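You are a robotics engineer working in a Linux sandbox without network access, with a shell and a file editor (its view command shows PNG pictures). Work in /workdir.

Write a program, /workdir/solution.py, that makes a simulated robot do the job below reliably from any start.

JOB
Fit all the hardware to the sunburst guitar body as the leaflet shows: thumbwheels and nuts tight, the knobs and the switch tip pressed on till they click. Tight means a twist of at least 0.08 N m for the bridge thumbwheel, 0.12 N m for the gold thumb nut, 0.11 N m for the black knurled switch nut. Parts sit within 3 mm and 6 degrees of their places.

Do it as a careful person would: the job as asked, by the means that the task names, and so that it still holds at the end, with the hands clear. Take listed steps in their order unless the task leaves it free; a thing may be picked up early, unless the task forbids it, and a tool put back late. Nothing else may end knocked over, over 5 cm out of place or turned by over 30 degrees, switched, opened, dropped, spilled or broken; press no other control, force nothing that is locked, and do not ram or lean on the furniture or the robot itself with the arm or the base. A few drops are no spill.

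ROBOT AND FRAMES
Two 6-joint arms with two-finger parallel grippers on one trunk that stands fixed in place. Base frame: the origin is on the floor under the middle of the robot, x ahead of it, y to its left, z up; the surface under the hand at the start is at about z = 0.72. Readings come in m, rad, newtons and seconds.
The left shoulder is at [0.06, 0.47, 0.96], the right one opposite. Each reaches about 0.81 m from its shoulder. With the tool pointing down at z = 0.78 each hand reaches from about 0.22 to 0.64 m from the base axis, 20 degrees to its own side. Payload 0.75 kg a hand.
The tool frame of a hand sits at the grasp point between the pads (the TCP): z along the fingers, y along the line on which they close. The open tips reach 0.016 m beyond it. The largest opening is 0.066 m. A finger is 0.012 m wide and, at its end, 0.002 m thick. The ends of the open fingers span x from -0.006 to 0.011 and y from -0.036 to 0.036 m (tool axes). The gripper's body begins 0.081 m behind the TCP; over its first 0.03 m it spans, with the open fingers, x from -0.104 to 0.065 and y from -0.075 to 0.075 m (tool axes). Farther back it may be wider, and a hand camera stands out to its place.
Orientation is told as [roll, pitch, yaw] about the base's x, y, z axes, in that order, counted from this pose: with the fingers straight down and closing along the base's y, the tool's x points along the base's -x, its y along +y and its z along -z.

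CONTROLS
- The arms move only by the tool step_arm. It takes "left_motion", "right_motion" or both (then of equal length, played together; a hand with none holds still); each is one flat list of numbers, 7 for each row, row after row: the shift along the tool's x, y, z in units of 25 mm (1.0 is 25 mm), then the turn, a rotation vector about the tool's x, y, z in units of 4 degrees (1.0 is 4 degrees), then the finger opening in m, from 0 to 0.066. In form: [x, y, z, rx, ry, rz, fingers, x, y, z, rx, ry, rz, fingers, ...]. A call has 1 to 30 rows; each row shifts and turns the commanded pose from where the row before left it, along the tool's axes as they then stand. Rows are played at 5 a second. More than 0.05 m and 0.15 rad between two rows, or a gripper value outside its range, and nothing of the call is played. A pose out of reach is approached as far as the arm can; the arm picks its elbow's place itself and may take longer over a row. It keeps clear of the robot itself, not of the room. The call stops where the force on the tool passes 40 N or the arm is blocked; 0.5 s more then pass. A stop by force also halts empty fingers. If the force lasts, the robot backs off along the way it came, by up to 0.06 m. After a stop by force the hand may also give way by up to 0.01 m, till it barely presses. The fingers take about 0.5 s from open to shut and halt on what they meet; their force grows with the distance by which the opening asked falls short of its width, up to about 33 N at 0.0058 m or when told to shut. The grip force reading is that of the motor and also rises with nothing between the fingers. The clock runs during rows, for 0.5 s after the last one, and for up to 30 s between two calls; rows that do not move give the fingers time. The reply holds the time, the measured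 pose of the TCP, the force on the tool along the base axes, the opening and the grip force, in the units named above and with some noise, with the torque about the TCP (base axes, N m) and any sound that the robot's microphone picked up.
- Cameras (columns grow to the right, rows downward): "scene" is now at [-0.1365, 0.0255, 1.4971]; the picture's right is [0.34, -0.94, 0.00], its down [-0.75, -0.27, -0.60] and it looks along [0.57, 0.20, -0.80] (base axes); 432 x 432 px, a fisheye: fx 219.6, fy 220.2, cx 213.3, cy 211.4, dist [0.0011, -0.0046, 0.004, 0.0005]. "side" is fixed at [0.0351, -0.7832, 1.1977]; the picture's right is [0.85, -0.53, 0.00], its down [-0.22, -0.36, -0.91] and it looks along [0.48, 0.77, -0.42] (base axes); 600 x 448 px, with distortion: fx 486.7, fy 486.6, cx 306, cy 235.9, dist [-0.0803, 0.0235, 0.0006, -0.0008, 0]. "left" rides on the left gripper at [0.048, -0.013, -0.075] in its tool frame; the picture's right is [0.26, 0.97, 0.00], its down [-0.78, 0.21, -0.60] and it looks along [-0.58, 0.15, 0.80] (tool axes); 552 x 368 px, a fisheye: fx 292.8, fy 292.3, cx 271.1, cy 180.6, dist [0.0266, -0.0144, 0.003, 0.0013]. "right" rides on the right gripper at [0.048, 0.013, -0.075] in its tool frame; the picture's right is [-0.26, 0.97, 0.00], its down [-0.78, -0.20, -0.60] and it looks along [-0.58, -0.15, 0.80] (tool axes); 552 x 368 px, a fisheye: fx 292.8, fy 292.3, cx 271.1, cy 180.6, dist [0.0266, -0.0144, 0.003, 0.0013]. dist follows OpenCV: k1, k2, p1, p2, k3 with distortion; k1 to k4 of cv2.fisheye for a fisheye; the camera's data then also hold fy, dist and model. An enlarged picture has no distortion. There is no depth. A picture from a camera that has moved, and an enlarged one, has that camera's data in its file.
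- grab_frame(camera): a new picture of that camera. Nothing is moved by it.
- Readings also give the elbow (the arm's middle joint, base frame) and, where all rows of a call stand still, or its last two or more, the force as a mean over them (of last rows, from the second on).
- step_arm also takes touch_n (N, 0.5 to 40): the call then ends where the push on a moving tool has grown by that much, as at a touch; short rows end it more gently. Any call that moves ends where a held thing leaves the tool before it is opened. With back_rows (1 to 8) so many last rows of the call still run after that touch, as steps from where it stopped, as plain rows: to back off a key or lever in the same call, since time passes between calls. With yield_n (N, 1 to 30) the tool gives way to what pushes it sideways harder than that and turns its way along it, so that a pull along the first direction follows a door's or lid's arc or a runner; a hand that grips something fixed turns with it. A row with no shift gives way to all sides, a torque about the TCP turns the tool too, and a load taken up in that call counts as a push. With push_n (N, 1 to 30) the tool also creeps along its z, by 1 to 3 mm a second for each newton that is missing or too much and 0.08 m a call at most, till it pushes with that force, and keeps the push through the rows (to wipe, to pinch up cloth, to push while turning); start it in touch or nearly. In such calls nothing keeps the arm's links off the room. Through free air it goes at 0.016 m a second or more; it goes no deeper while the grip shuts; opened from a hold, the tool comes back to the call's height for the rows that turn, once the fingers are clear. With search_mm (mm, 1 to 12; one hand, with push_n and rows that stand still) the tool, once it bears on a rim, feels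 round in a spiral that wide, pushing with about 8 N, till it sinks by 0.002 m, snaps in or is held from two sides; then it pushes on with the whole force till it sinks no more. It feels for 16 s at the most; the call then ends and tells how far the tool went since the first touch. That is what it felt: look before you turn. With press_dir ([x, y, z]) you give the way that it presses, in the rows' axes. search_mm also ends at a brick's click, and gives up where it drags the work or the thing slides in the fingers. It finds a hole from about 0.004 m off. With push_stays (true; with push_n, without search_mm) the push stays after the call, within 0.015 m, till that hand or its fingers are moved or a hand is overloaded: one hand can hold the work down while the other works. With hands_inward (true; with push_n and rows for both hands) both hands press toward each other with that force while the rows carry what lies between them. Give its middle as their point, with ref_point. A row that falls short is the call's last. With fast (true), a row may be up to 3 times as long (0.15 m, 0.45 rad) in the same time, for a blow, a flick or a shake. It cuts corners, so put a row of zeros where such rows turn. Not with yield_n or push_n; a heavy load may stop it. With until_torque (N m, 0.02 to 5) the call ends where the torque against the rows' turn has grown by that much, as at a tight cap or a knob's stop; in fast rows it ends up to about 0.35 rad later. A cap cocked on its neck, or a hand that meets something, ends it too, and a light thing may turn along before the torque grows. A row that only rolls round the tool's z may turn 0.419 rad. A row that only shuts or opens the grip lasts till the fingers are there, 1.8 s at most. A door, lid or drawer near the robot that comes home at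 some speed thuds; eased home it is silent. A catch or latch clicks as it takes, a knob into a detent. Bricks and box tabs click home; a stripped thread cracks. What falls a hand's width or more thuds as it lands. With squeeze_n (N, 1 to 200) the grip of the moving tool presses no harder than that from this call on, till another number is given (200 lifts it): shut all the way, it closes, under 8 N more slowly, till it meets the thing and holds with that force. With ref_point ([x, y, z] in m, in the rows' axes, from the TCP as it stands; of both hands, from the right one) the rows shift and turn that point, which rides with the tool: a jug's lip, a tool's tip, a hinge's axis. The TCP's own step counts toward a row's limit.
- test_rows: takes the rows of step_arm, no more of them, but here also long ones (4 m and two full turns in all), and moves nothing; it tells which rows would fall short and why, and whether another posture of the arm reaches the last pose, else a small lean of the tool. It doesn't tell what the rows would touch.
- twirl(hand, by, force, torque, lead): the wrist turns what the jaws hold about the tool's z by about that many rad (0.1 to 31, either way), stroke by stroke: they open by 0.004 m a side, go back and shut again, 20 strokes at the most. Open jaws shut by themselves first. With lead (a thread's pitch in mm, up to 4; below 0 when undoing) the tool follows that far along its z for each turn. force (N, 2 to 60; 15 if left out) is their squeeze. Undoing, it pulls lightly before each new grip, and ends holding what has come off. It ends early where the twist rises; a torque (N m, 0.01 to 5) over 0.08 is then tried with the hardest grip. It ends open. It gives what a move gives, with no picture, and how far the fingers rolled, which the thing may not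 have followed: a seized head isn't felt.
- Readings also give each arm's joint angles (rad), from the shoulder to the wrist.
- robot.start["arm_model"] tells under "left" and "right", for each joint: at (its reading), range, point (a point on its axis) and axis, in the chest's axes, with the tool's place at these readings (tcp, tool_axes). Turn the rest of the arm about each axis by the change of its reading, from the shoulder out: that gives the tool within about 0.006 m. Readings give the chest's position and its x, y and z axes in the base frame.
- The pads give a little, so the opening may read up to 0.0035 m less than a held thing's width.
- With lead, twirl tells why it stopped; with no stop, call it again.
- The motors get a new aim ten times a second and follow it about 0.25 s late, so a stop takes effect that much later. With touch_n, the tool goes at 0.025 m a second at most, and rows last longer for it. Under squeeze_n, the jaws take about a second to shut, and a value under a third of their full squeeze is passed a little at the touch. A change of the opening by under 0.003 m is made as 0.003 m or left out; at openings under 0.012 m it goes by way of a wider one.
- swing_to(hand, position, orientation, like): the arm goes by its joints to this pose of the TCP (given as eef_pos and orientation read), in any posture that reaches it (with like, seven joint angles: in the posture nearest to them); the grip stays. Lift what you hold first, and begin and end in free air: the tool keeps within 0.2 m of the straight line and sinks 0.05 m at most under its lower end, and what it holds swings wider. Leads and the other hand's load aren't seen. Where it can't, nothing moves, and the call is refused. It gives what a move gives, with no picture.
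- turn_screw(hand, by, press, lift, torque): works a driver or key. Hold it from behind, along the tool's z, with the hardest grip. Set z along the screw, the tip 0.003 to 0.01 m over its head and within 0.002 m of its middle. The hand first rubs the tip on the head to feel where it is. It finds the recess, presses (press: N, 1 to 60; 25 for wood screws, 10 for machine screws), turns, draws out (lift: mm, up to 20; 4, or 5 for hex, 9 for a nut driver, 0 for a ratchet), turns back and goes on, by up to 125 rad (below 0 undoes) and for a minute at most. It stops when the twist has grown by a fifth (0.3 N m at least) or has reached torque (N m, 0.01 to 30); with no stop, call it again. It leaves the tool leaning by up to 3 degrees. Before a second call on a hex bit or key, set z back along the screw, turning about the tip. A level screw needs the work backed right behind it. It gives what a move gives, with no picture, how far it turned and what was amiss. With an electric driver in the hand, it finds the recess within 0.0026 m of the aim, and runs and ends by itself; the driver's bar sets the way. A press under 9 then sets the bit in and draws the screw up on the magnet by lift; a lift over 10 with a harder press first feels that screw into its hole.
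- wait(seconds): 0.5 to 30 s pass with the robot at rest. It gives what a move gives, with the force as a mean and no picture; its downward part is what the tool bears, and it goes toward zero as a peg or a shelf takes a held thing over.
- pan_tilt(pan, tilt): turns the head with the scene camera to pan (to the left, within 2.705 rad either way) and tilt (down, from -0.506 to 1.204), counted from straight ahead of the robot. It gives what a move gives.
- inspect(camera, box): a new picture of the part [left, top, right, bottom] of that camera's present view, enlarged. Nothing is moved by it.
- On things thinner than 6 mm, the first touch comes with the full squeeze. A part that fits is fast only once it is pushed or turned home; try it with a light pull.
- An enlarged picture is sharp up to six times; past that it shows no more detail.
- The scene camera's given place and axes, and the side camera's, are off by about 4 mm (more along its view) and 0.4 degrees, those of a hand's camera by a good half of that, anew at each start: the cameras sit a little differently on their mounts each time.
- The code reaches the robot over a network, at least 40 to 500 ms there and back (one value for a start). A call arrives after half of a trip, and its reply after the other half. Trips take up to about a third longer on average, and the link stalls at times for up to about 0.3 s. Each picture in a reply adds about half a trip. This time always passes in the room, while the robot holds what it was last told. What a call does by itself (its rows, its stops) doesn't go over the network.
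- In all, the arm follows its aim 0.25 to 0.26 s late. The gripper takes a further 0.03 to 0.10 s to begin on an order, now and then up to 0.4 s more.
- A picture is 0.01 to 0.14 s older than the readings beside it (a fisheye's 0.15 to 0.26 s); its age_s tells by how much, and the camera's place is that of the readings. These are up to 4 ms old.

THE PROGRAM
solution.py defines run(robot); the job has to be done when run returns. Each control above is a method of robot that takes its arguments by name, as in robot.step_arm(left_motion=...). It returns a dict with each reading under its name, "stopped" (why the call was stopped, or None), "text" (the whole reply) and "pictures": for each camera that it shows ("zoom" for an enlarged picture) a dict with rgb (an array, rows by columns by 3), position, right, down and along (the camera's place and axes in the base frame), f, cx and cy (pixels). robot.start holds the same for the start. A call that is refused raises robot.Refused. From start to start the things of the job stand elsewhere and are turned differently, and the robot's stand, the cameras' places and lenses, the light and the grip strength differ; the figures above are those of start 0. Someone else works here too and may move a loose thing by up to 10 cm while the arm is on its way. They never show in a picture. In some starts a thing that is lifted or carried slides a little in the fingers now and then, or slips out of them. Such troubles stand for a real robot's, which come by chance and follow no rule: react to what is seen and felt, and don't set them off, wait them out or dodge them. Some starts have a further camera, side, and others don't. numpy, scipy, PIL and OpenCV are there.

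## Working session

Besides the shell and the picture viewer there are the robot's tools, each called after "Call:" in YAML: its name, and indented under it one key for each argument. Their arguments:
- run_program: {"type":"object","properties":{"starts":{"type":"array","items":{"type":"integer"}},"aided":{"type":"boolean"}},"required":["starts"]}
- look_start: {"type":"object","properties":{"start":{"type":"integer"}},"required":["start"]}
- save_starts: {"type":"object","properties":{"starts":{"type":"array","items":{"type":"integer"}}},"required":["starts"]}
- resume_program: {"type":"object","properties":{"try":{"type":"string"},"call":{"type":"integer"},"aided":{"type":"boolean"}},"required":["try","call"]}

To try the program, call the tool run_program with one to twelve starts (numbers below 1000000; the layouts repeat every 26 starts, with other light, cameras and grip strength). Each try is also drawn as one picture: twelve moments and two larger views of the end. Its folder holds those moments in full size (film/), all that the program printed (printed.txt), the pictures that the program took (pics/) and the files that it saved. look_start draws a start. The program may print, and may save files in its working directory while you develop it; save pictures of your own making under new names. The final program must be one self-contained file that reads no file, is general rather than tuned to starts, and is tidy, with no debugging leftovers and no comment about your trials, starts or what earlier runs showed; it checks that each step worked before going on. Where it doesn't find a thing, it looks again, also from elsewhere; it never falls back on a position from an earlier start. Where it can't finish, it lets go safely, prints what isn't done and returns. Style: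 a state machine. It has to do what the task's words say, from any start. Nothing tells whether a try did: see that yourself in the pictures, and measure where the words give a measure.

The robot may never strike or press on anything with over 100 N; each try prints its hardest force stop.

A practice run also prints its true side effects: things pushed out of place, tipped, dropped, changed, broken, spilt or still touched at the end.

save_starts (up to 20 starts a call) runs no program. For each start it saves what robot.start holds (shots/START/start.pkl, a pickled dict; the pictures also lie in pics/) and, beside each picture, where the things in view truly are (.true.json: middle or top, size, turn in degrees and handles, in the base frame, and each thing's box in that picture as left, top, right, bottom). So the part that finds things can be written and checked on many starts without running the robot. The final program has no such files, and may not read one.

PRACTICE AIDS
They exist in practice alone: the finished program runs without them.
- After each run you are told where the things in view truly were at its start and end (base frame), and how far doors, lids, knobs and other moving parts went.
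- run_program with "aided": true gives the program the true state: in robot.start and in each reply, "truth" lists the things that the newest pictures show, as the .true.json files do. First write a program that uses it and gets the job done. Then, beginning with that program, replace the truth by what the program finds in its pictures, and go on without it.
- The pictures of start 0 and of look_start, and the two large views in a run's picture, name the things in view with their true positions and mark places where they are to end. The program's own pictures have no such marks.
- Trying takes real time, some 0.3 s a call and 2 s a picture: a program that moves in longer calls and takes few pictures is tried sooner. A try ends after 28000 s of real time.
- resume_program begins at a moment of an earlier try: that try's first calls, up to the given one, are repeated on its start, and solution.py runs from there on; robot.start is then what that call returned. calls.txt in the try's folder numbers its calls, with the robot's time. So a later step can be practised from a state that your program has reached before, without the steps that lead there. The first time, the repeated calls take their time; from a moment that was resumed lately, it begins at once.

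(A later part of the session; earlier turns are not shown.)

```bash
cd /workdir && wc -l src/*.py && cat src/g_arm.py
```

```text
    16 src/a_head.py
   134 src/b_geometry.py
   194 src/c_shape.py
   297 src/d_models.py
   266 src/e_vision.py
   268 src/f_world.py
   170 src/g_arm.py
   236 src/h_find.py
    71 src/i_survey.py
   267 src/j_plan.py
   277 src/k_handle.py
   328 src/l_job.py
    83 src/y_debug.py
  2607 total


# ---------------------------------------------------------------- arms

SIDES = ("left", "right")
DOWN = np.diag([-1.0, 1.0, -1.0])
OPEN = 0.066
JOINT_STIFFNESS = np.array([43, 265, 227, 10.4, 37, 10.4])


def tool_reading(reply, side):
    roll, pitch, yaw = reply[side + "_orientation"]
    return pose(rot_z(yaw) @ rot_y(pitch) @ rot((roll, 0, 0)) @ DOWN, reply[side + "_eef_pos"])


def hand_pose(point, bearing, tilt=0.0):
    """The tool at a point, its camera looking along a bearing, its fingers leaning that way by tilt."""
    return pose(rot_z(bearing) @ rot_y(-tilt) @ DOWN, point)


class Arm:
    """One arm. Each joint trails its command by a bias, which is learnt, and by up to its friction band."""

    def __init__(self, robot, world, side):
        self.robot, self.world, self.side, self.chain = robot, world, side, world.chain[side]
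        self.joints = self.command = self.chain.inverse(tool_reading(robot.start, side))
        self.bias, self.bias_doubt = np.zeros(6), 9.0
        self.opening, self.load, self.heard = OPEN, None, ""
        self.note(robot.start)

    def note(self, reply):
        joints = self.chain.inverse(tool_reading(reply, self.side))
        self.world.moved(self.side, joints - self.joints)
        self.bias_doubt += 6 * min(0.5, abs(joints - self.joints).max())
        self.joints = self.world.joints[self.side] = joints
        self.gap = reply[self.side + "_finger_gap"]
        self.heard += "".join(line for line in reply["text"].splitlines() if line.startswith("heard"))
        self.force = np.array(reply[self.side + "_contact_force"])  #D
        self.moment = np.array(reply[self.side + "_moment"])  #D

    def tool(self):
        return self.world.tool(self.side, self.joints)

    def joints_for(self, T):
        return self.chain.inverse(T) - self.world.offsets(self.side)

    def bearing(self, point):
        return math.atan2(point[1] - self.chain.shoulder[1], point[0] - self.chain.shoulder[0])

    def pushing(self, force):
        """The joint angles to aim at so that fingertips that are held fast push straight down with a force."""
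        height = lambda q: carry(self.chain.forward(q), np.array([3, 0, 14]) * MM)[2]
        levers = np.array([height(self.joints + step) - height(self.joints) for step in np.eye(6) * 1e-4]) / 1e-4
        return self.joints - force * levers / JOINT_STIFFNESS

    def row(self, a, b):
        """The shift and the turn, in the units of a row, from one command to the next."""
        step = inv(self.chain.forward(a)) @ self.chain.forward(b)
        return np.r_[step[:3, 3] / 0.025, rotvec(step) / (4 * DEG)]

    def commands(self, path, longest):
        """Commands that lead the joints through a path, each joint pressed to the edge of its friction band."""
        commands, joints = [self.command], self.joints
        lag = self.command - self.bias - joints
        for goal in path:
            reach, change = math.hypot(*self.chain.wrist(self.chain.forward(goal))[:2]), goal - joints
            band = np.array([2.2, 30 * reach, 6.4, 2.8, 3.7, 2.6]) * 1e-3
            lag, joints = np.clip(lag + band * change * abs(change) / 0.6e-3 ** 2, -band, band), goal
            ahead = goal + self.bias + lag
            length = np.linalg.norm(self.row(commands[-1], ahead).reshape(2, 3), axis=1).max()
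            commands += list(np.linspace(commands[-1], ahead, 2 + int(length / longest))[1:])
        return commands[1:]

    def play(self, path, opening=None, rest=0, touching=False, **options):
        """Runs a path of joint angles; tells whether it was ended by the torque that the options name.

        Unless the hand ends touching something, what it missed the path's end by goes into the bias.
        """
        self.opening = self.opening if opening is None else min(opening, OPEN)
        commands = self.commands(path, 5.7 if options.get("fast") else 1.95)
        commands += [commands[-1] if commands else self.command] * rest
        for first in range(0, len(commands), 30):
            batch = [self.command] + commands[first:first + 30]
            rows = [round(float(value), 5) for a, b in zip(batch, batch[1:]) for value in (*self.row(a, b), self.opening)]
            try:
                reply = self.robot.step_arm(**{self.side + "_motion": rows}, **options)
            except self.robot.Refused as refusal:
                raise Mishap(str(refusal)) from refusal
            self.note(reply)
            note_play(self, reply, path, touching, options)  #D
            self.command = self.joints if reply["stopped"] else batch[-1]
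            if reply["stopped"]:
                self.bias_doubt += 2
                if "until_torque" in options and "torque" in reply["stopped"]:
                    return True
                raise Mishap(reply["stopped"])
        if not touching:
            gain = (self.bias_doubt + 0.1) / (self.bias_doubt + 1.1)
            self.bias, self.bias_doubt = self.bias + gain * (path[-1] - self.joints), gain
        if self.load and not self.holds():
            raise Mishap("the part has left the fingers")
        return False

    def holds(self):
        return self.load and self.gap > self.load - 4.5 * MM

    def clicked(self):
        return "snap" in self.heard or "click" in self.heard

    def close_on(self, width, least=None):
        """Shuts the fingers, and checks that they hold something of about that width."""
        self.play([], 0.0, rest=2, touching=True)
        if not (least or width) - 4.5 * MM < self.gap < width + 2.5 * MM:
            raise Mishap("the fingers closed on %.0f mm, not on %.0f mm" % (self.gap / MM, width / MM))
        self.load, self.bias_doubt = least or width, self.bias_doubt + 0.5

    def let_go(self, opening):
        self.load = None
        self.play([], opening, rest=1, touching=True)

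    @staticmethod
    def shares(a, b, pace):
        """How far along a move each row gets; the last rows are shorter."""
        d = apart(a, b)
        count = max(np.linalg.norm(d[:3]) / pace, np.linalg.norm(d[3:]) / min(0.11, 4 * pace), 1)
        steps = np.ones(math.ceil(count))
        if count > 1.5:
            steps = np.r_[0.5, steps[1:], 0.5, 0.2]
        return np.cumsum(steps) / steps.sum()

    def line(self, goal, pace=0.03, start=None):
        """Joint angles along a straight move of the true tool."""
        start = self.tool() if start is None else start
        return [self.joints_for(between(start, goal, share)) for share in self.shares(start, goal, pace)]

    def sweep(self, goal, start=None):
        """Joint angles along a move by the joints that neither sinks nor swings out far ahead."""
        start = self.tool() if start is None else start
        a, b = self.chain.inverse(start), self.chain.inverse(goal)
        fine = [self.chain.forward(a + (b - a) * share) for share in np.linspace(0, 1, 9)]
        steps = np.array([apart(p, q) for p, q in zip(fine, fine[1:])])
        count = 8 * max(np.linalg.norm(steps[:, :3], axis=1).max() / 0.034, np.linalg.norm(steps[:, 3:], axis=1).max() / 0.115)
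        path = []
        for share in self.shares(shift(), shift(count * 0.03), 0.03):
            T = self.chain.forward(a + (b - a) * share)
            T[2, 3] = max(T[2, 3], start[2, 3] + share * (goal[2, 3] - start[2, 3]))
            T[0, 3] = np.clip(T[0, 3], min(start[0, 3], goal[0, 3]), max(start[0, 3], goal[0, 3], 0.5))
            path.append(self.joints_for(T))
        return path

    def go(self, goal, pace=0.03, **options):
        return self.play(self.line(goal, pace), **options)

    def settle(self, goal, slack, pace=0.008):
        """Goes to a pose until the readings lie within a slack of it, which is narrower for the height."""
        for attempt in range(5):
            if self.misses(goal) < slack:
                break
            if attempt > 1 and self.misses(goal) > 6 * MM:
                raise Mishap("the hand is held up")
            self.go(goal, pace, rest=1)

    def misses(self, goal):
        return np.linalg.norm(apart(goal, self.tool())[:5] * (1, 1, 1.4, 0.03, 0.03))

    def picture(self, box=None):
        reply = self.robot.grab_frame(camera=self.side) if box is None else self.robot.inspect(camera=self.side, box=box)
        view = self.world.view(next(iter(reply["pictures"].values())), self.side, self.gap)
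        keep_picture(view, self.world)  #D
        return view
```

```bash
cd /workdir && cat src/k_handle.py
```

```text
# ---------------------------------------------------------------- handling

CLEARANCE, HARDEST_PUSH = 0.042, 30
HELD = (spread(0.08, 0.15), spread(np.array([1.5, 0.4, 1.5]), np.array([1.5, 5, 1.5])),
        spread(np.array([4, 0.6, 4]), np.array([3, 14, 3])))
SEATED = (spread(0.1, 0.1), spread(np.array([0.7, 0.7, 3]), 2), spread(4, 8))


def travel(arm, goal, opening=None):
    """Goes to a pose by way of a height at which the hand and its load clear everything."""
    world, here = arm.world, arm.tool()
    way = apart(here, goal)
    if np.linalg.norm(way[:2]) > 0.02 or np.linalg.norm(way[3:]) > 0.25:
        points = np.vstack([finger_points(60), HAND_CORNERS] + [
            carry(part.local, part.kind.corners) for part in world.parts if part.parent == arm.side])
        up, over = (raised(T, max(0.0, world.body()[2, 3] + CLEARANCE - carry(T, points)[:, 2].min())) for T in (here, goal))
        path = arm.line(up) if up[2, 3] > here[2, 3] + 2 * MM else []
        arm.play(path + arm.sweep(raised(over, 8 * MM), up), opening)
    arm.go(goal, 0.02, opening=opening, rest=1)


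def rise(arm):
    arm.go(raised(arm.tool(), HOVER), 0.012, rest=1)


def look(arm, points=None, jumps=()):
    """Takes a picture, enlarged round the points if there are any, and updates the world from it."""
    world = arm.world
    box = None if points is None else zoom_box(world, arm.side, arm.tool() @ world.lens(arm.side), points, 110, 1.25)
    return world.take_in(arm.picture(box), jumps)


def around(world, part, *points):
    """The corners of a part, and some room round further points."""
    return np.vstack([carry(world.pose_of(part), part.kind.corners)] + [ball(point, 0.02) for point in points])


def vantage(arm, point, distance, bearing):
    """A pose from which a hand's camera sees a point between the fingers: steeply, and about along a bearing."""
    lens = arm.world.mount[arm.side][:3, 3]
    back = shift(*-(lens + distance * unit(np.array([-0.36, -lens[1] / 0.091, 1]))))
    turns, tilts = np.mgrid[-180:180:15, -17:44:12].reshape(2, -1)
    poses = np.array([hand_pose(point, bearing + turn * DEG, tilt * DEG) for turn, tilt in zip(turns, tilts)]) @ back
    costs = 0.3 * posture_costs(arm, poses) + ((tilts + 17) / 20) ** 2 + (turns / 70) ** 2
    room = Room(arm.world, point)
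    return next((poses[i] for i in np.argsort(costs) if costs[i] + room.cost(arm, poses[i], OPEN) < BLOCKED), None)


def take_tile(arm, T, point):
    """Goes to a pose and takes an enlarged picture round a point, to search for parts in."""
    world = arm.world
    travel(arm, T, OPEN)
    look(arm)
    view = arm.picture(zoom_box(world, arm.side, arm.tool() @ world.lens(arm.side), [point], 240))
    trace("TAG", view.number, "tile", point * 1e3)  #D
    world.take_in(view)
    return Tile(world, view)


def aligned(kind, T, like):
    """The pose T of a part, spun about its axis as near to another pose as its symmetry allows."""
    turn = heading(inv(T) @ like)
    return T @ pose(rot_z(turn if kind.round else math.pi * round(turn / math.pi)))


def see_lying(arm, part):
    """Looks closely at a loose part; tells whether it lies about where it did."""
    world, T = arm.world, arm.world.pose_of(part)
    level = abs(part.kind.leans - lean(T)).min() < 5 * DEG
    jumps = [at_rest(T, sideways, turn) + spread(0.3, 0.2 if level else 3) for sideways, turn in ((0.1, 0.1), (3, 5), (9, 18))]
    seen = look(arm, around(world, part, carry(T, part.kind.middle)), jumps)
    trace("LYING", part.kind.name, part.parent, seen, part.quality, apart(T, world.pose_of(part)) * 1e3)  #D
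    return seen and part.quality > (0.42 if part.parent == "board" else 0.3)


def see_held(arm, part, *points):
    if not look(arm, around(arm.world, part, *points), HELD):
        raise Mishap("the part is not seen in the fingers")
    note_status(arm.world, part)  #D


def close_in(arm, part, goal):
    """Lowers the open fingers round a part, to the pose that goal() gives, looking on the way."""
    for height, slack in ((9, 2.0), (0, 1.4), (0, 1.4), (0, 1.4)):
        arm.settle(raised(goal(), height * MM), slack * MM)
        look(arm, around(arm.world, part), SEATED[:2])
        trace("grasp miss", apart(goal(), arm.tool())[:3] * 1e3)  #D
        if arm.misses(goal()) < 1.8 * MM:
            return
    if arm.misses(goal()) > 3 * MM:
        raise Mishap("the fingers do not get round the part")


def take_hold(arm, part, grasp, skew):
    """Shuts the fingers on a part, which squares it to their faces, and follows it in the hand from then on."""
    world, kind, tool = arm.world, part.kind, pose(rot_z(skew)) @ grasp.tool
    if kind.height < 3 * MM:
        arm.go(raised(arm.tool(), -2.5 * MM), 0.0015, rest=1, touching=True)
    miss = apart(np.eye(4), inv(arm.tool()) @ aligned(kind, world.pose_of(part), arm.tool() @ inv(tool)) @ tool)
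    arm.close_on(skewed_width(kind, skew) if skew else grasp.width, min(grasp.width, kind.grip_width))
    skews = np.linspace(0, skew, 12)
    tool = pose(rot_z(np.interp(arm.gap + MM, skewed_width(kind, skews), skews))) @ grasp.tool
    part.parent, part.local = arm.side, nudge(miss * (1, 0, 1, 0, 1, 0)) @ inv(tool)
    world.track(part, spread(np.array([0.8, 0.5, 0.8]), np.array([1.5, 2.5, 8 if skew else 1.5])))


def set_down(arm, part, parent, hold):
    """Sets a held part down in the pose of a hold, and lets go."""
    world = arm.world

    def goal(height):
        T = world.frame(parent) @ hold.pose @ inv(part.local)
        tips = carry(T, finger_points(round(hold.gap / MM)))
        return raised(T, max(height, (world.support(tips) - tips[:, 2]).max()))

    travel(arm, goal(HOVER))
    look(arm)
    arm.go(goal(7 * MM), 0.01, rest=1)
    look(arm, None, HELD)
    arm.go(goal(0.0), 0.004, rest=1, touching=True)
    part.parent, part.local, world.tracked = parent, hold.pose, None
    arm.let_go(hold.gap)
    rise(arm)


def wiggle(arm, start, radius, depth):
    """Joint angles that circle ever wider round a pose of the tool, come back to the middle and sink."""
    shares = np.linspace(0, 1, 12)[1:]
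    radii = radius * np.minimum(1, 0.35 + 1.7 * shares)
    circle = [shift(r * math.cos(14.3 * s), r * math.sin(14.3 * s), -MM * s) for r, s in zip(radii, shares)]
    return [arm.joints_for(T @ start) for T in circle + [shift(z=-z) for z in np.linspace(MM, depth, 3)]]


def insert(arm, part, step, turn):
    """Feeds a held part onto its seat, by taps that are each checked, and slides it down as far as it goes freely."""
    world, axis = arm.world, part.local[:3, 2]
    goal = lambda z: world.body() @ step.place(z, turn) @ inv(part.local)

    def see():
        """The part's height, and how far it is off its seat."""
        look(arm)
        see_held(arm, part, step.seat(world))
        if axis @ part.local[:3, 2] < math.cos(8 * DEG):
            raise Mishap("the part has turned in the fingers")
        T = inv(world.body()) @ world.pose_of(part)
        return T[2, 3], step.offset(T)

    aside = world.body()[:3, 1] * -math.copysign(step.aside, goal(0)[:3, 0] @ world.body()[:3, 1])
    travel(arm, shift(*aside) @ goal(step.entry + 20 * MM))
    see()
    arm.settle(goal(step.entry + 19 * MM), 2.5 * MM)
    arm.go(goal(step.entry + 6 * MM), 0.008, rest=1)
    see()
    for attempt in range(12):
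        aim = shift(*rot_z(2.4 * attempt)[0] * (attempt > 3) * MM)
        arm.go(aim @ goal(step.entry + 2.5 * MM), 0.003, rest=1)
        if step.shallow:
            arm.go(goal(step.release - MM), 0.0015, rest=1, touching=True)
        elif attempt % 2:
            touch = aim @ goal(step.entry - 1.5 * MM)
            arm.play(arm.line(touch, 0.0015) + wiggle(arm, touch, 1.6 * MM, 2.5 * MM), rest=1, touching=True)
        else:
            arm.go(aim @ goal(step.entry - (3 + 0.1 * attempt) * MM), 0.0015, rest=1, touching=True)
        z, offset = see()
        if step.takes(z, offset, attempt):
            break
    else:
        raise Mishap("the part does not find its seat")
    for depth in ((step.entry + step.release) / 2 - 2 * MM, step.release - 0.5 * MM, step.release - 2 * MM):
        if z > step.release + MM and not step.shallow:
            arm.go(goal(depth), 0.003, rest=1, touching=True)
            z, offset = see()
    if offset > 2.8 * MM:
        raise Mishap("the part has gone down beside its seat")


def press(arm):
    """Pushes the gripped part down ever harder until it clicks, then eases off."""
    for force in range(3, HARDEST_PUSH + 1, 3):
        if not arm.clicked():
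            arm.play([arm.pushing(force - 1.5), arm.pushing(force)], rest=1, touching=True)
    arm.play([arm.joints], rest=1, touching=True)


class Thread:
    """How far a nut has been screwed down: the turns made, the last heights seen, and the signs that it is tight."""

    def __init__(self, step):
        self.step, self.turns, self.strain, self.sightings = step, 0.0, 0.0, [(step.release, 0.0)] * 2

    def counted(self):
        return max(self.step.release - self.step.pitch * self.turns, self.step.final)

    def height(self, limit=0.7 * MM):
        """The height by the count of turns, corrected within a limit by what was seen."""
        return max(self.counted() + np.clip(np.median(self.sightings, 0)[1], -limit, limit), self.step.final)

    def sighted(self, z):
        self.sightings = self.sightings[-2:] + [(z, z - self.counted())]

    def stroked(self, angle, end):
        """Counts a stroke that ended "stiff", "free", or with the nut "lost" from the fingers.

        Past the end of the thread, the fingers slip round a tight nut or work their way off it.
        """
        self.turns += angle / (2 * math.pi)
        if end == "stiff":
            self.strain += 1 if self.turns > self.step.turns - 1 else 0.3
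        elif self.turns > self.step.turns + 0.2:
            self.strain += 1 if end == "lost" else 0.34 * (self.strain >= 1)

    def caught(self):
        return self.strain >= 1 or np.median(self.sightings, 0)[0] < self.step.release - 0.7 * MM

    def tight(self):
        return self.strain >= 3 or self.caught() and self.turns > 2 * self.step.turns + 3

    def idles(self):
        return not self.caught() and self.turns > self.step.turns + 2


def arc(arm, step, tool, bearings, heights, pace=8 * DEG):
    """Joint angles that take a grasp round a seat's axis, between two bearings and two heights."""
    rows = max(1, math.ceil(abs(bearings[1] - bearings[0]) / pace))
    return [arm.joints_for(arm.world.body() @ step.place(z, bearing) @ tool)
            for bearing, z in np.linspace(*np.array([bearings, heights]).T, rows + 1)[1:]]


def stroke(arm, thread, tool, bearings):
    """Turns the gripped nut from one bearing to the other, or until it goes stiff; gives the bearing reached."""
    step, middle, end = thread.step, sum(bearings) / 2, "lost"
    z = thread.height() - (0.3 if thread.caught() else 1.5) * MM
    lower = max(z + step.pitch * (bearings[1] - bearings[0]) / (2 * math.pi), step.final - MM)
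    try:
        stiff = arm.play(arc(arm, step, tool, bearings, (z, lower)), touching=True, until_torque=step.twist)
        end = "stiff" if stiff else "free"
    finally:
        reached = middle + wrap(heading(inv(arm.world.body()) @ arm.tool() @ inv(tool)) - middle)
        thread.stroked(bearings[0] - reached, end)
        trace("STROKE", (bearings[0] - reached) / DEG, "of", (bearings[0] - bearings[1]) / DEG, end, "turns %.2f" % thread.turns, "strain", thread.strain, "z %.2f" % (thread.height() / MM), "seen", np.array(thread.sightings)[:, 0] / MM)  #D
    return reached


def see_seated(arm, part, step, jumps):
    """Looks at the body, then closely at a part on its seat; tells whether the part is seen."""
    look(arm)
    arm.world.track(part, spread(np.array([0.12, 0.12, 1.5]), 0.7))
    return look(arm, around(arm.world, part, step.seat(arm.world)), jumps)


def screw_down(arm, part, thread, hold):
    """Turns a gripped nut, by strokes that get shorter toward the end, until it is tight or proves to idle."""
    world, step, tool, (first, last) = arm.world, thread.step, hold.grasp.tool, hold.bearings
    upright, start, looked = bool(tool[2, 2] < -0.98), first, (thread.turns, first)

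    def span():
        free = max((step.turns - 0.4 - thread.turns) * 360, 100 if upright else 55)
        return min(first - last, (40 if thread.strain >= 1 else free) * DEG)

    while True:
        reached = stroke(arm, thread, tool, (start, start - span()))
        arm.let_go(hold.gap)
        if thread.tight() or thread.idles():
            return
        start = (first + last + span()) / 2
        back = arc(arm, step, tool, (reached, start), (thread.height(),) * 2, (18 if upright else 8) * DEG)
        arm.play(back, rest=1, fast=upright)
        if thread.turns > looked[0] + 0.33 or abs(start - looked[1]) > 20 * DEG:
            part.local, looked = step.place(thread.height(math.inf)), (thread.turns, start)
            world.loosen("body", (0.3 * MM, 0.3 * MM, 0.1 * DEG))
            if see_seated(arm, part, step, SEATED[:1]) and part.quality > 0.45:
                thread.sighted(part.local[2, 3])
            trace("NUT", (part.local[:3, 3] - (*step.at, 0)) * 1e3, "q", part.quality)  #D
        arm.settle(world.body() @ step.place(thread.height(), start) @ tool, 1.6 * MM, 0.003)
        arm.close_on(hold.grasp.width)
```

```bash
cd /workdir && cat src/l_job.py
```

```text
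# ---------------------------------------------------------------- the job

class Step:
    """One part to fit. Its underside meets the seat at entry, slides to release, and is home at final (mm)."""

    def __init__(self, name, at, entry, release, final=None, pitch=0.0, twist=0.0, aside=0.0):
        self.kind, self.at, self.aside = KINDS[name], np.array(at) * MM, aside * MM
        self.pitch, self.twist = pitch * MM, twist
        self.entry, self.release, self.final = entry * MM, release * MM, (release if final is None else final) * MM
        self.clicks, self.shallow = name.endswith(("knob", "tip")), entry - release < 2
        self.turns = (self.release - self.final) / self.pitch if pitch else 0

    def place(self, z, turn=0.0):
        return pose(rot_z(turn), (*self.at, z))

    def offset(self, T):
        return np.linalg.norm(T[:2, 3] - self.at)

    def seat(self, world):
        return carry(world.body(), np.r_[self.at, max(self.final, 0)])

    def takes(self, z, offset, attempt):
        """Whether a tap that left the part at this height and offset has got it onto its seat."""
        if self.shallow:
            return z < self.entry + MM and offset < (0.8 + 0.05 * attempt) * MM
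        return z < self.entry - 2.2 * MM and offset < 2 * MM or z < self.entry - 0.8 * MM and offset < 0.8 * MM

    def seats(self, T):
        """Whether a part that was let go is on its seat: home or, if it has to be fastened, ready for that."""
        top = self.entry + (1.5 if self.shallow else -1.3) * MM if self.pitch or self.clicks else self.final + 2.5 * MM
        if self.kind.round:
            return T[2, 3] < top and self.offset(T) < 0.6 * self.kind.half[0] and lean(T) < 10 * DEG
        return T[2, 3] < top and self.offset(T) < 2.8 * MM and max(lean(T), abs(wrap(heading(T), math.pi))) < 5 * DEG


STEPS = (*(Step("thumbwheel", at, 21.1, 4.2, 1.8, pitch=0.75, twist=0.11) for at in POSTS),
         Step("tailpiece", (0, STUDS[0][1]), 22.1, 3.0, aside=28),
         Step("bridge", (0, POSTS[0][1]), 21.1, 8.0, aside=28),
         *(Step("thumb nut", at, 22.1, 21.3, 15.0, pitch=1.0, twist=0.13) for at in STUDS),
         *(Step(name, cavity[:2], 0, -CAVITY_DEPTH)
           for name, cavity in zip(("black pickup", "copper coil", "cream pickup"), CAVITIES)),
         *(Step("pickup ring", cavity[:2], 12.7, 0) for cavity in (CAVITIES[0], CAVITIES[2])),
         Step("coil cover", (0, 0), 12.4, 0),
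         *(Step(name, at, 13.2, 4.9, 2.4) for name, at in zip(("amber knob",) * 2 + ("black knob",) * 2, POTS)),
         Step("jack", JACK_HOLE, 0, -18),
         Step("washer", SWITCH, 9.1, 4.5, 0),
         Step("switch nut", SWITCH, 9.1, 7.4, 1.6, pitch=1.0, twist=0.12),
         Step("switch tip", SWITCH, 23.1, 20.5, 13.9))

State = enum.Enum("State", "SURVEY NEXT PLAN SEARCH PICK CARRY INSERT PRESS RELEASE CHECK REGRIP SCREW RECOVER GIVE_UP DONE")


class Job:
    """The state machine. Each state is the method of its name, which gives the state that follows."""

    TRIES = 20

    def __init__(self, robot):
        self.world = World(robot.start)
        self.arms = [Arm(robot, self.world, side) for side in SIDES]
        self.head, self.arm, self.steps = Head(robot, self.world), self.arms[0], list(STEPS)
        self.step = self.part = self.route = self.hold = self.thread = self.last_seen = None
        self.tries, self.doubts, self.felt = 0, 0, False
        self.steps = dev_steps(self.steps)  #D

    def run(self):
        state = State.SURVEY
        while state is not State.DONE:
            self.tries += state in (State.PICK, State.SEARCH, State.REGRIP, State.RECOVER)
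            if self.tries > self.TRIES:
                state = State.GIVE_UP
            note_state(self, state)  #D
            try:
                state = getattr(self, state.name.lower())()
            except (Mishap, ValueError, IndexError, cv2.error) as mishap:
                print("%s: %s" % (self.step.kind.name if self.step else "survey", mishap))
                note_mishap(self, state, mishap)  #D
                state = State.DONE if state is State.GIVE_UP else State.RECOVER

    def use(self, arm):
        """Makes an arm the working one, after parking the other."""
        if arm is not self.arm:
            travel(self.arm, park_pose(self.arm))
        self.arm = arm
        return arm

    def tiles(self, spots, distance):
        """Pictures round points, each taken by the nearer arm and turned by an angle from its bearing."""
        tiles = []
        for point, turn in spots:
            for arm in sorted(self.arms, key=lambda arm: np.linalg.norm(arm.chain.shoulder - point)):
                T = vantage(arm, point, distance, arm.bearing(point) + turn * DEG)
                if T is not None:
                    tiles.append(take_tile(self.use(arm), T, point))
                    break
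        return tiles

    def scan(self, spots, distance, kinds):
        tiles = self.tiles(spots, distance)
        if tiles:
            take_stock(self.world, tiles, kinds)
            take_stock(self.world, tiles, doubtful(self.world), thorough=True)
        note_stock(self.world)  #D

    def examine(self, kind):
        """Looks closely, from two sides, at each find of a kind that is unsure or does not stand upright."""
        world = self.world
        for _ in range(3):
            unsure = [part for part in world.loose(kind) if not part.find.examined
                      and (part.find.quality < SURE or lean(part.local) > 10 * DEG)]
            if unsure:
                point = carry(world.pose_of(unsure[0]), kind.middle)
                self.scan([(point, -70), (point, 70)], 0.22, [kind])
                for part in world.loose(kind):
                    part.find.examined |= np.linalg.norm(world.pose_of(part)[:3, 3] - point) < 0.04

    def survey(self):
        world = self.world
        for arm in self.arms:
            arm.play(arm.sweep(park_pose(arm)))
        world.take_in(self.head.turn_to(world.body()[:3, 3]))
        world.take_in(self.head.picture(carry(world.board(), np.c_[box_core(200, 250), np.zeros(4)] * MM)))
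        for arm in self.arms:
            if not calibrate(self.use(arm)):
                raise Mishap("the %s hand does not see the body" % arm.side)
        rows = ((0.12, 0.34), (0.03, 0.38), (-0.06, 0.34), (-0.15, 0.38))
        spots = [(carry(world.board(), np.array([x, side * y, 0])), 0) for side in (-1, 1) for x, y in rows]
        self.last_seen = spots[1][0]
        self.scan(spots, 0.33, list(KINDS.values()))
        return State.NEXT

    def next(self):
        if not self.steps:
            self.park()
            print("All the hardware is fitted.")
            return State.DONE
        self.step, self.part, self.tries = self.steps.pop(0), None, 0
        for arm in self.arms:
            arm.heard = ""
        self.world.loosen("body", (0.7 * MM, 0.7 * MM, 0.25 * DEG))
        return State.PLAN

    def plan(self):
        if self.part not in self.world.parts:
            self.examine(self.step.kind)
        parts = [self.part] if self.part in self.world.parts else self.world.loose(self.step.kind)
        for self.part in sorted(parts, key=lambda part: (part.parent != "body", lean(part.local) > 10 * DEG)):
            self.route = Route(self.world, self.arms, self.part, self.step)
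            self.hold = self.route.first_hold()
            note_plan(self)  #D
            if self.hold:
                return State.PICK
        return State.SEARCH

    def search(self):
        """Looks for the part where it was last seen, then ever farther from there, then from other sides."""
        world, kind = self.world, self.step.kind
        if self.part in world.parts:
            self.last_seen = carry(world.pose_of(self.part), kind.middle)
            world.parts.remove(self.part)
        self.part = world.tracked = None
        near = np.r_[self.last_seen[:2], world.support(self.last_seen[None])]
        batches = [[(near + (0.03, 0, 0), -50), (near - (0.03, 0, 0), 50)]]
        for turn, xs, ys in ((0, (0.11, -0.02, -0.15), np.arange(-2, 3) * 0.18), (80, (0.16, 0.04, -0.08, -0.2), np.arange(-3, 4) * 0.17)):
            grid = carry(world.board(), np.array([(x, y, 0) for x in xs for y in ys]))
            grid[:, 2] = world.support(grid)
            grid = grid[np.argsort(np.linalg.norm(grid - near, axis=1))]
            batches += [[(point, turn) for point in sorted(grid[i:i + 4], key=lambda p: p[1])] for i in range(0, len(grid), 4)]
        for batch in batches:
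            self.scan(batch, 0.31, [kind])
            self.examine(kind)
            if sum(part.kind is kind for part in world.parts) == COUNTS[kind.name]:
                break
        return State.PLAN if world.loose(kind) else State.GIVE_UP

    def pick(self):
        world, part, hold = self.world, self.part, self.hold
        arm, planned = self.use(hold.arm), lambda: world.frame(part.parent) @ hold.pose
        found = lambda: aligned(part.kind, world.pose_of(part), planned()) @ pose(rot_z(hold.skew))
        self.last_seen, self.thread, self.doubts, self.felt = found()[:3, 3], Thread(self.step), 0, False
        travel(arm, raised(planned() @ hold.grasp.tool, HOVER), hold.gap)
        look(arm)
        world.track(part, at_rest(world.pose_of(part), 2.5, 4))
        if not see_lying(arm, part):
            return State.SEARCH
        moved = apart(planned(), found())
        if np.linalg.norm(moved[:3]) > 5 * MM or np.linalg.norm(moved[3:]) > 10 * DEG:
            return State.PLAN
        close_in(arm, part, lambda: found() @ hold.grasp.tool)
        take_hold(arm, part, hold.grasp, hold.skew)
        rise(arm)
        return State.CARRY

    def carry(self):
        arm, part, planned = self.arm, self.part, self.hold.grasp
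        see_held(arm, part)
        trace("HELD", arm.gap * 1e3, apart(inv(planned.tool), part.local) * 1e3, part.quality)  #D
        way = (self.route.next_stop(arm, Grasp(inv(part.local), planned.width, exact=planned.exact))
               or self.route.next_stop(arm, planned))
        if way is None:
            return State.GIVE_UP
        stop, self.hold = way
        trace("WAY", "goal" if stop.step else stop.parent, self.hold.cost, stop.to_go, self.hold.pose[:3, 3] * 1e3)  #D
        if stop is self.route.goal:
            return State.INSERT
        set_down(arm, part, stop.parent, self.hold)
        return State.PLAN

    def insert(self):
        arm, part, step = self.arm, self.part, self.step
        insert(arm, part, step, heading(self.hold.pose))
        tool = inv(part.local)
        self.world.track(part, spread(np.array([0.4, 0.4, 1.5]), 1), "body")
        if step.pitch:
            stroke(arm, self.thread, tool, self.hold.bearings)
        return State.PRESS if step.clicks else State.RELEASE

    def press(self):
        press(self.arm)
        return State.RELEASE

    def release(self):
        step, local = self.step, self.part.local
        self.arm.let_go(self.hold.gap)
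        rise(self.arm)
        if self.fastened() or not (step.pitch or step.clicks) and local[2, 3] < step.release + 2 * MM:
            local[2, 3] = step.final
        return State.CHECK

    def fastened(self):
        return self.thread.tight() if self.step.pitch else self.step.clicks and self.arm.clicked()

    def check(self):
        """Looks at the part on its seat, and decides whether it is home, needs more work, or has to be taken again."""
        part, step, caught = self.part, self.step, self.thread.caught()
        if caught:
            part.local = step.place(self.thread.height(math.inf))
        seen = see_seated(self.arm, part, step, SEATED[:1] if caught else SEATED)
        note_check(self, seen)  #D
        if not self.fastened():
            if self.doubts >= 2 and not caught:
                return State.SEARCH
            if seen and not caught and not step.seats(part.local):
                return State.PLAN
            if step.pitch or step.clicks or not (seen or self.felt):
                return State.REGRIP
        home = step.place(step.final, heading(part.local))
        if not part.kind.round:
            home[:2, 3] = part.local[:2, 3]
        self.world.count_as_fitted(part, home)
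        print("Fitted: %s" % step.kind.name)
        return State.NEXT

    def regrip(self):
        """Grips the part where it sits on its seat, to turn it, to press it or to feel that it is there."""
        world, part, step = self.world, self.part, self.step
        height = lambda: self.thread.height() if step.pitch else part.local[2, 3]
        stop = Stop(world, part, "body", step.place(height()), step)
        holds = [hold for arm in self.arms for hold in stop.holds(arm, grasps_of(part.kind))]
        hold = min(holds, key=lambda hold: hold.cost + (hold.grasp.handicap + 0.5 * (hold.arm is not self.arm) if hold.arm else 0))
        if hold.arm is None:
            return State.SEARCH
        arm, self.hold, self.doubts = self.use(hold.arm), hold, self.doubts + 1
        note_plan(self)  #D
        goal = lambda: world.body() @ step.place(height(), heading(hold.pose)) @ hold.grasp.tool
        travel(arm, raised(goal(), HOVER), hold.gap)
        look(arm)
        close_in(arm, part, goal)
        arm.close_on(hold.grasp.width)
        self.doubts, self.felt = 0, True
        return State.SCREW if step.pitch else State.PRESS if step.clicks else State.RELEASE

    def screw(self):
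        screw_down(self.arm, self.part, self.thread, self.hold)
        rise(self.arm)
        return State.CHECK if self.fastened() else State.PLAN

    def recover(self):
        """Gets clear after a mishap, and finds out where the part is."""
        world, arm, part, step = self.world, self.arm, self.part, self.step
        if step is None:
            return State.SURVEY
        held, self.felt = part in world.parts and part.parent == arm.side, False
        world.loosen("body", (2 * MM, 2 * MM, 0.7 * DEG))
        if held and arm.holds():
            rise(arm)
            look(arm)
            if look(arm, around(world, part), HELD):
                return State.CARRY
            self.put_aside()
            return State.SEARCH
        if held:
            world.track(part, spread(3, 8), "body")
        arm.let_go(max(arm.opening, arm.gap + 8 * MM, step.kind.grip_width + 6 * MM))
        rise(arm)
        if part not in world.parts or part.parent != "body" or step.offset(part.local) > (25 if held else 6) * MM:
            return State.SEARCH
        if held:
            part.local, self.doubts = step.place(step.release, math.pi * round(heading(part.local) / math.pi)), 1
            T = vantage(arm, step.seat(world), 0.18, heading(arm.tool() @ pose(DOWN)))
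            if T is not None:
                travel(arm, T, OPEN)
        return State.CHECK

    def put_aside(self):
        way = self.route.next_stop(self.arm, self.hold.grasp, True)
        if way:
            set_down(self.arm, self.part, way[0].parent, way[1])

    def park(self):
        for arm in self.arms:
            travel(arm, park_pose(arm))

    def give_up(self):
        print("Not done: " + ", ".join(step.kind.name for step in [self.step] + self.steps if step))
        if self.part and self.part.parent == self.arm.side:
            self.put_aside()
        self.arm.let_go(max(self.arm.opening, self.arm.gap + 6 * MM))
        rise(self.arm)
        if dev_go_on(self): return State.NEXT  #D
        self.park()
        return State.DONE


def run(robot):
    Job(robot).run()
```

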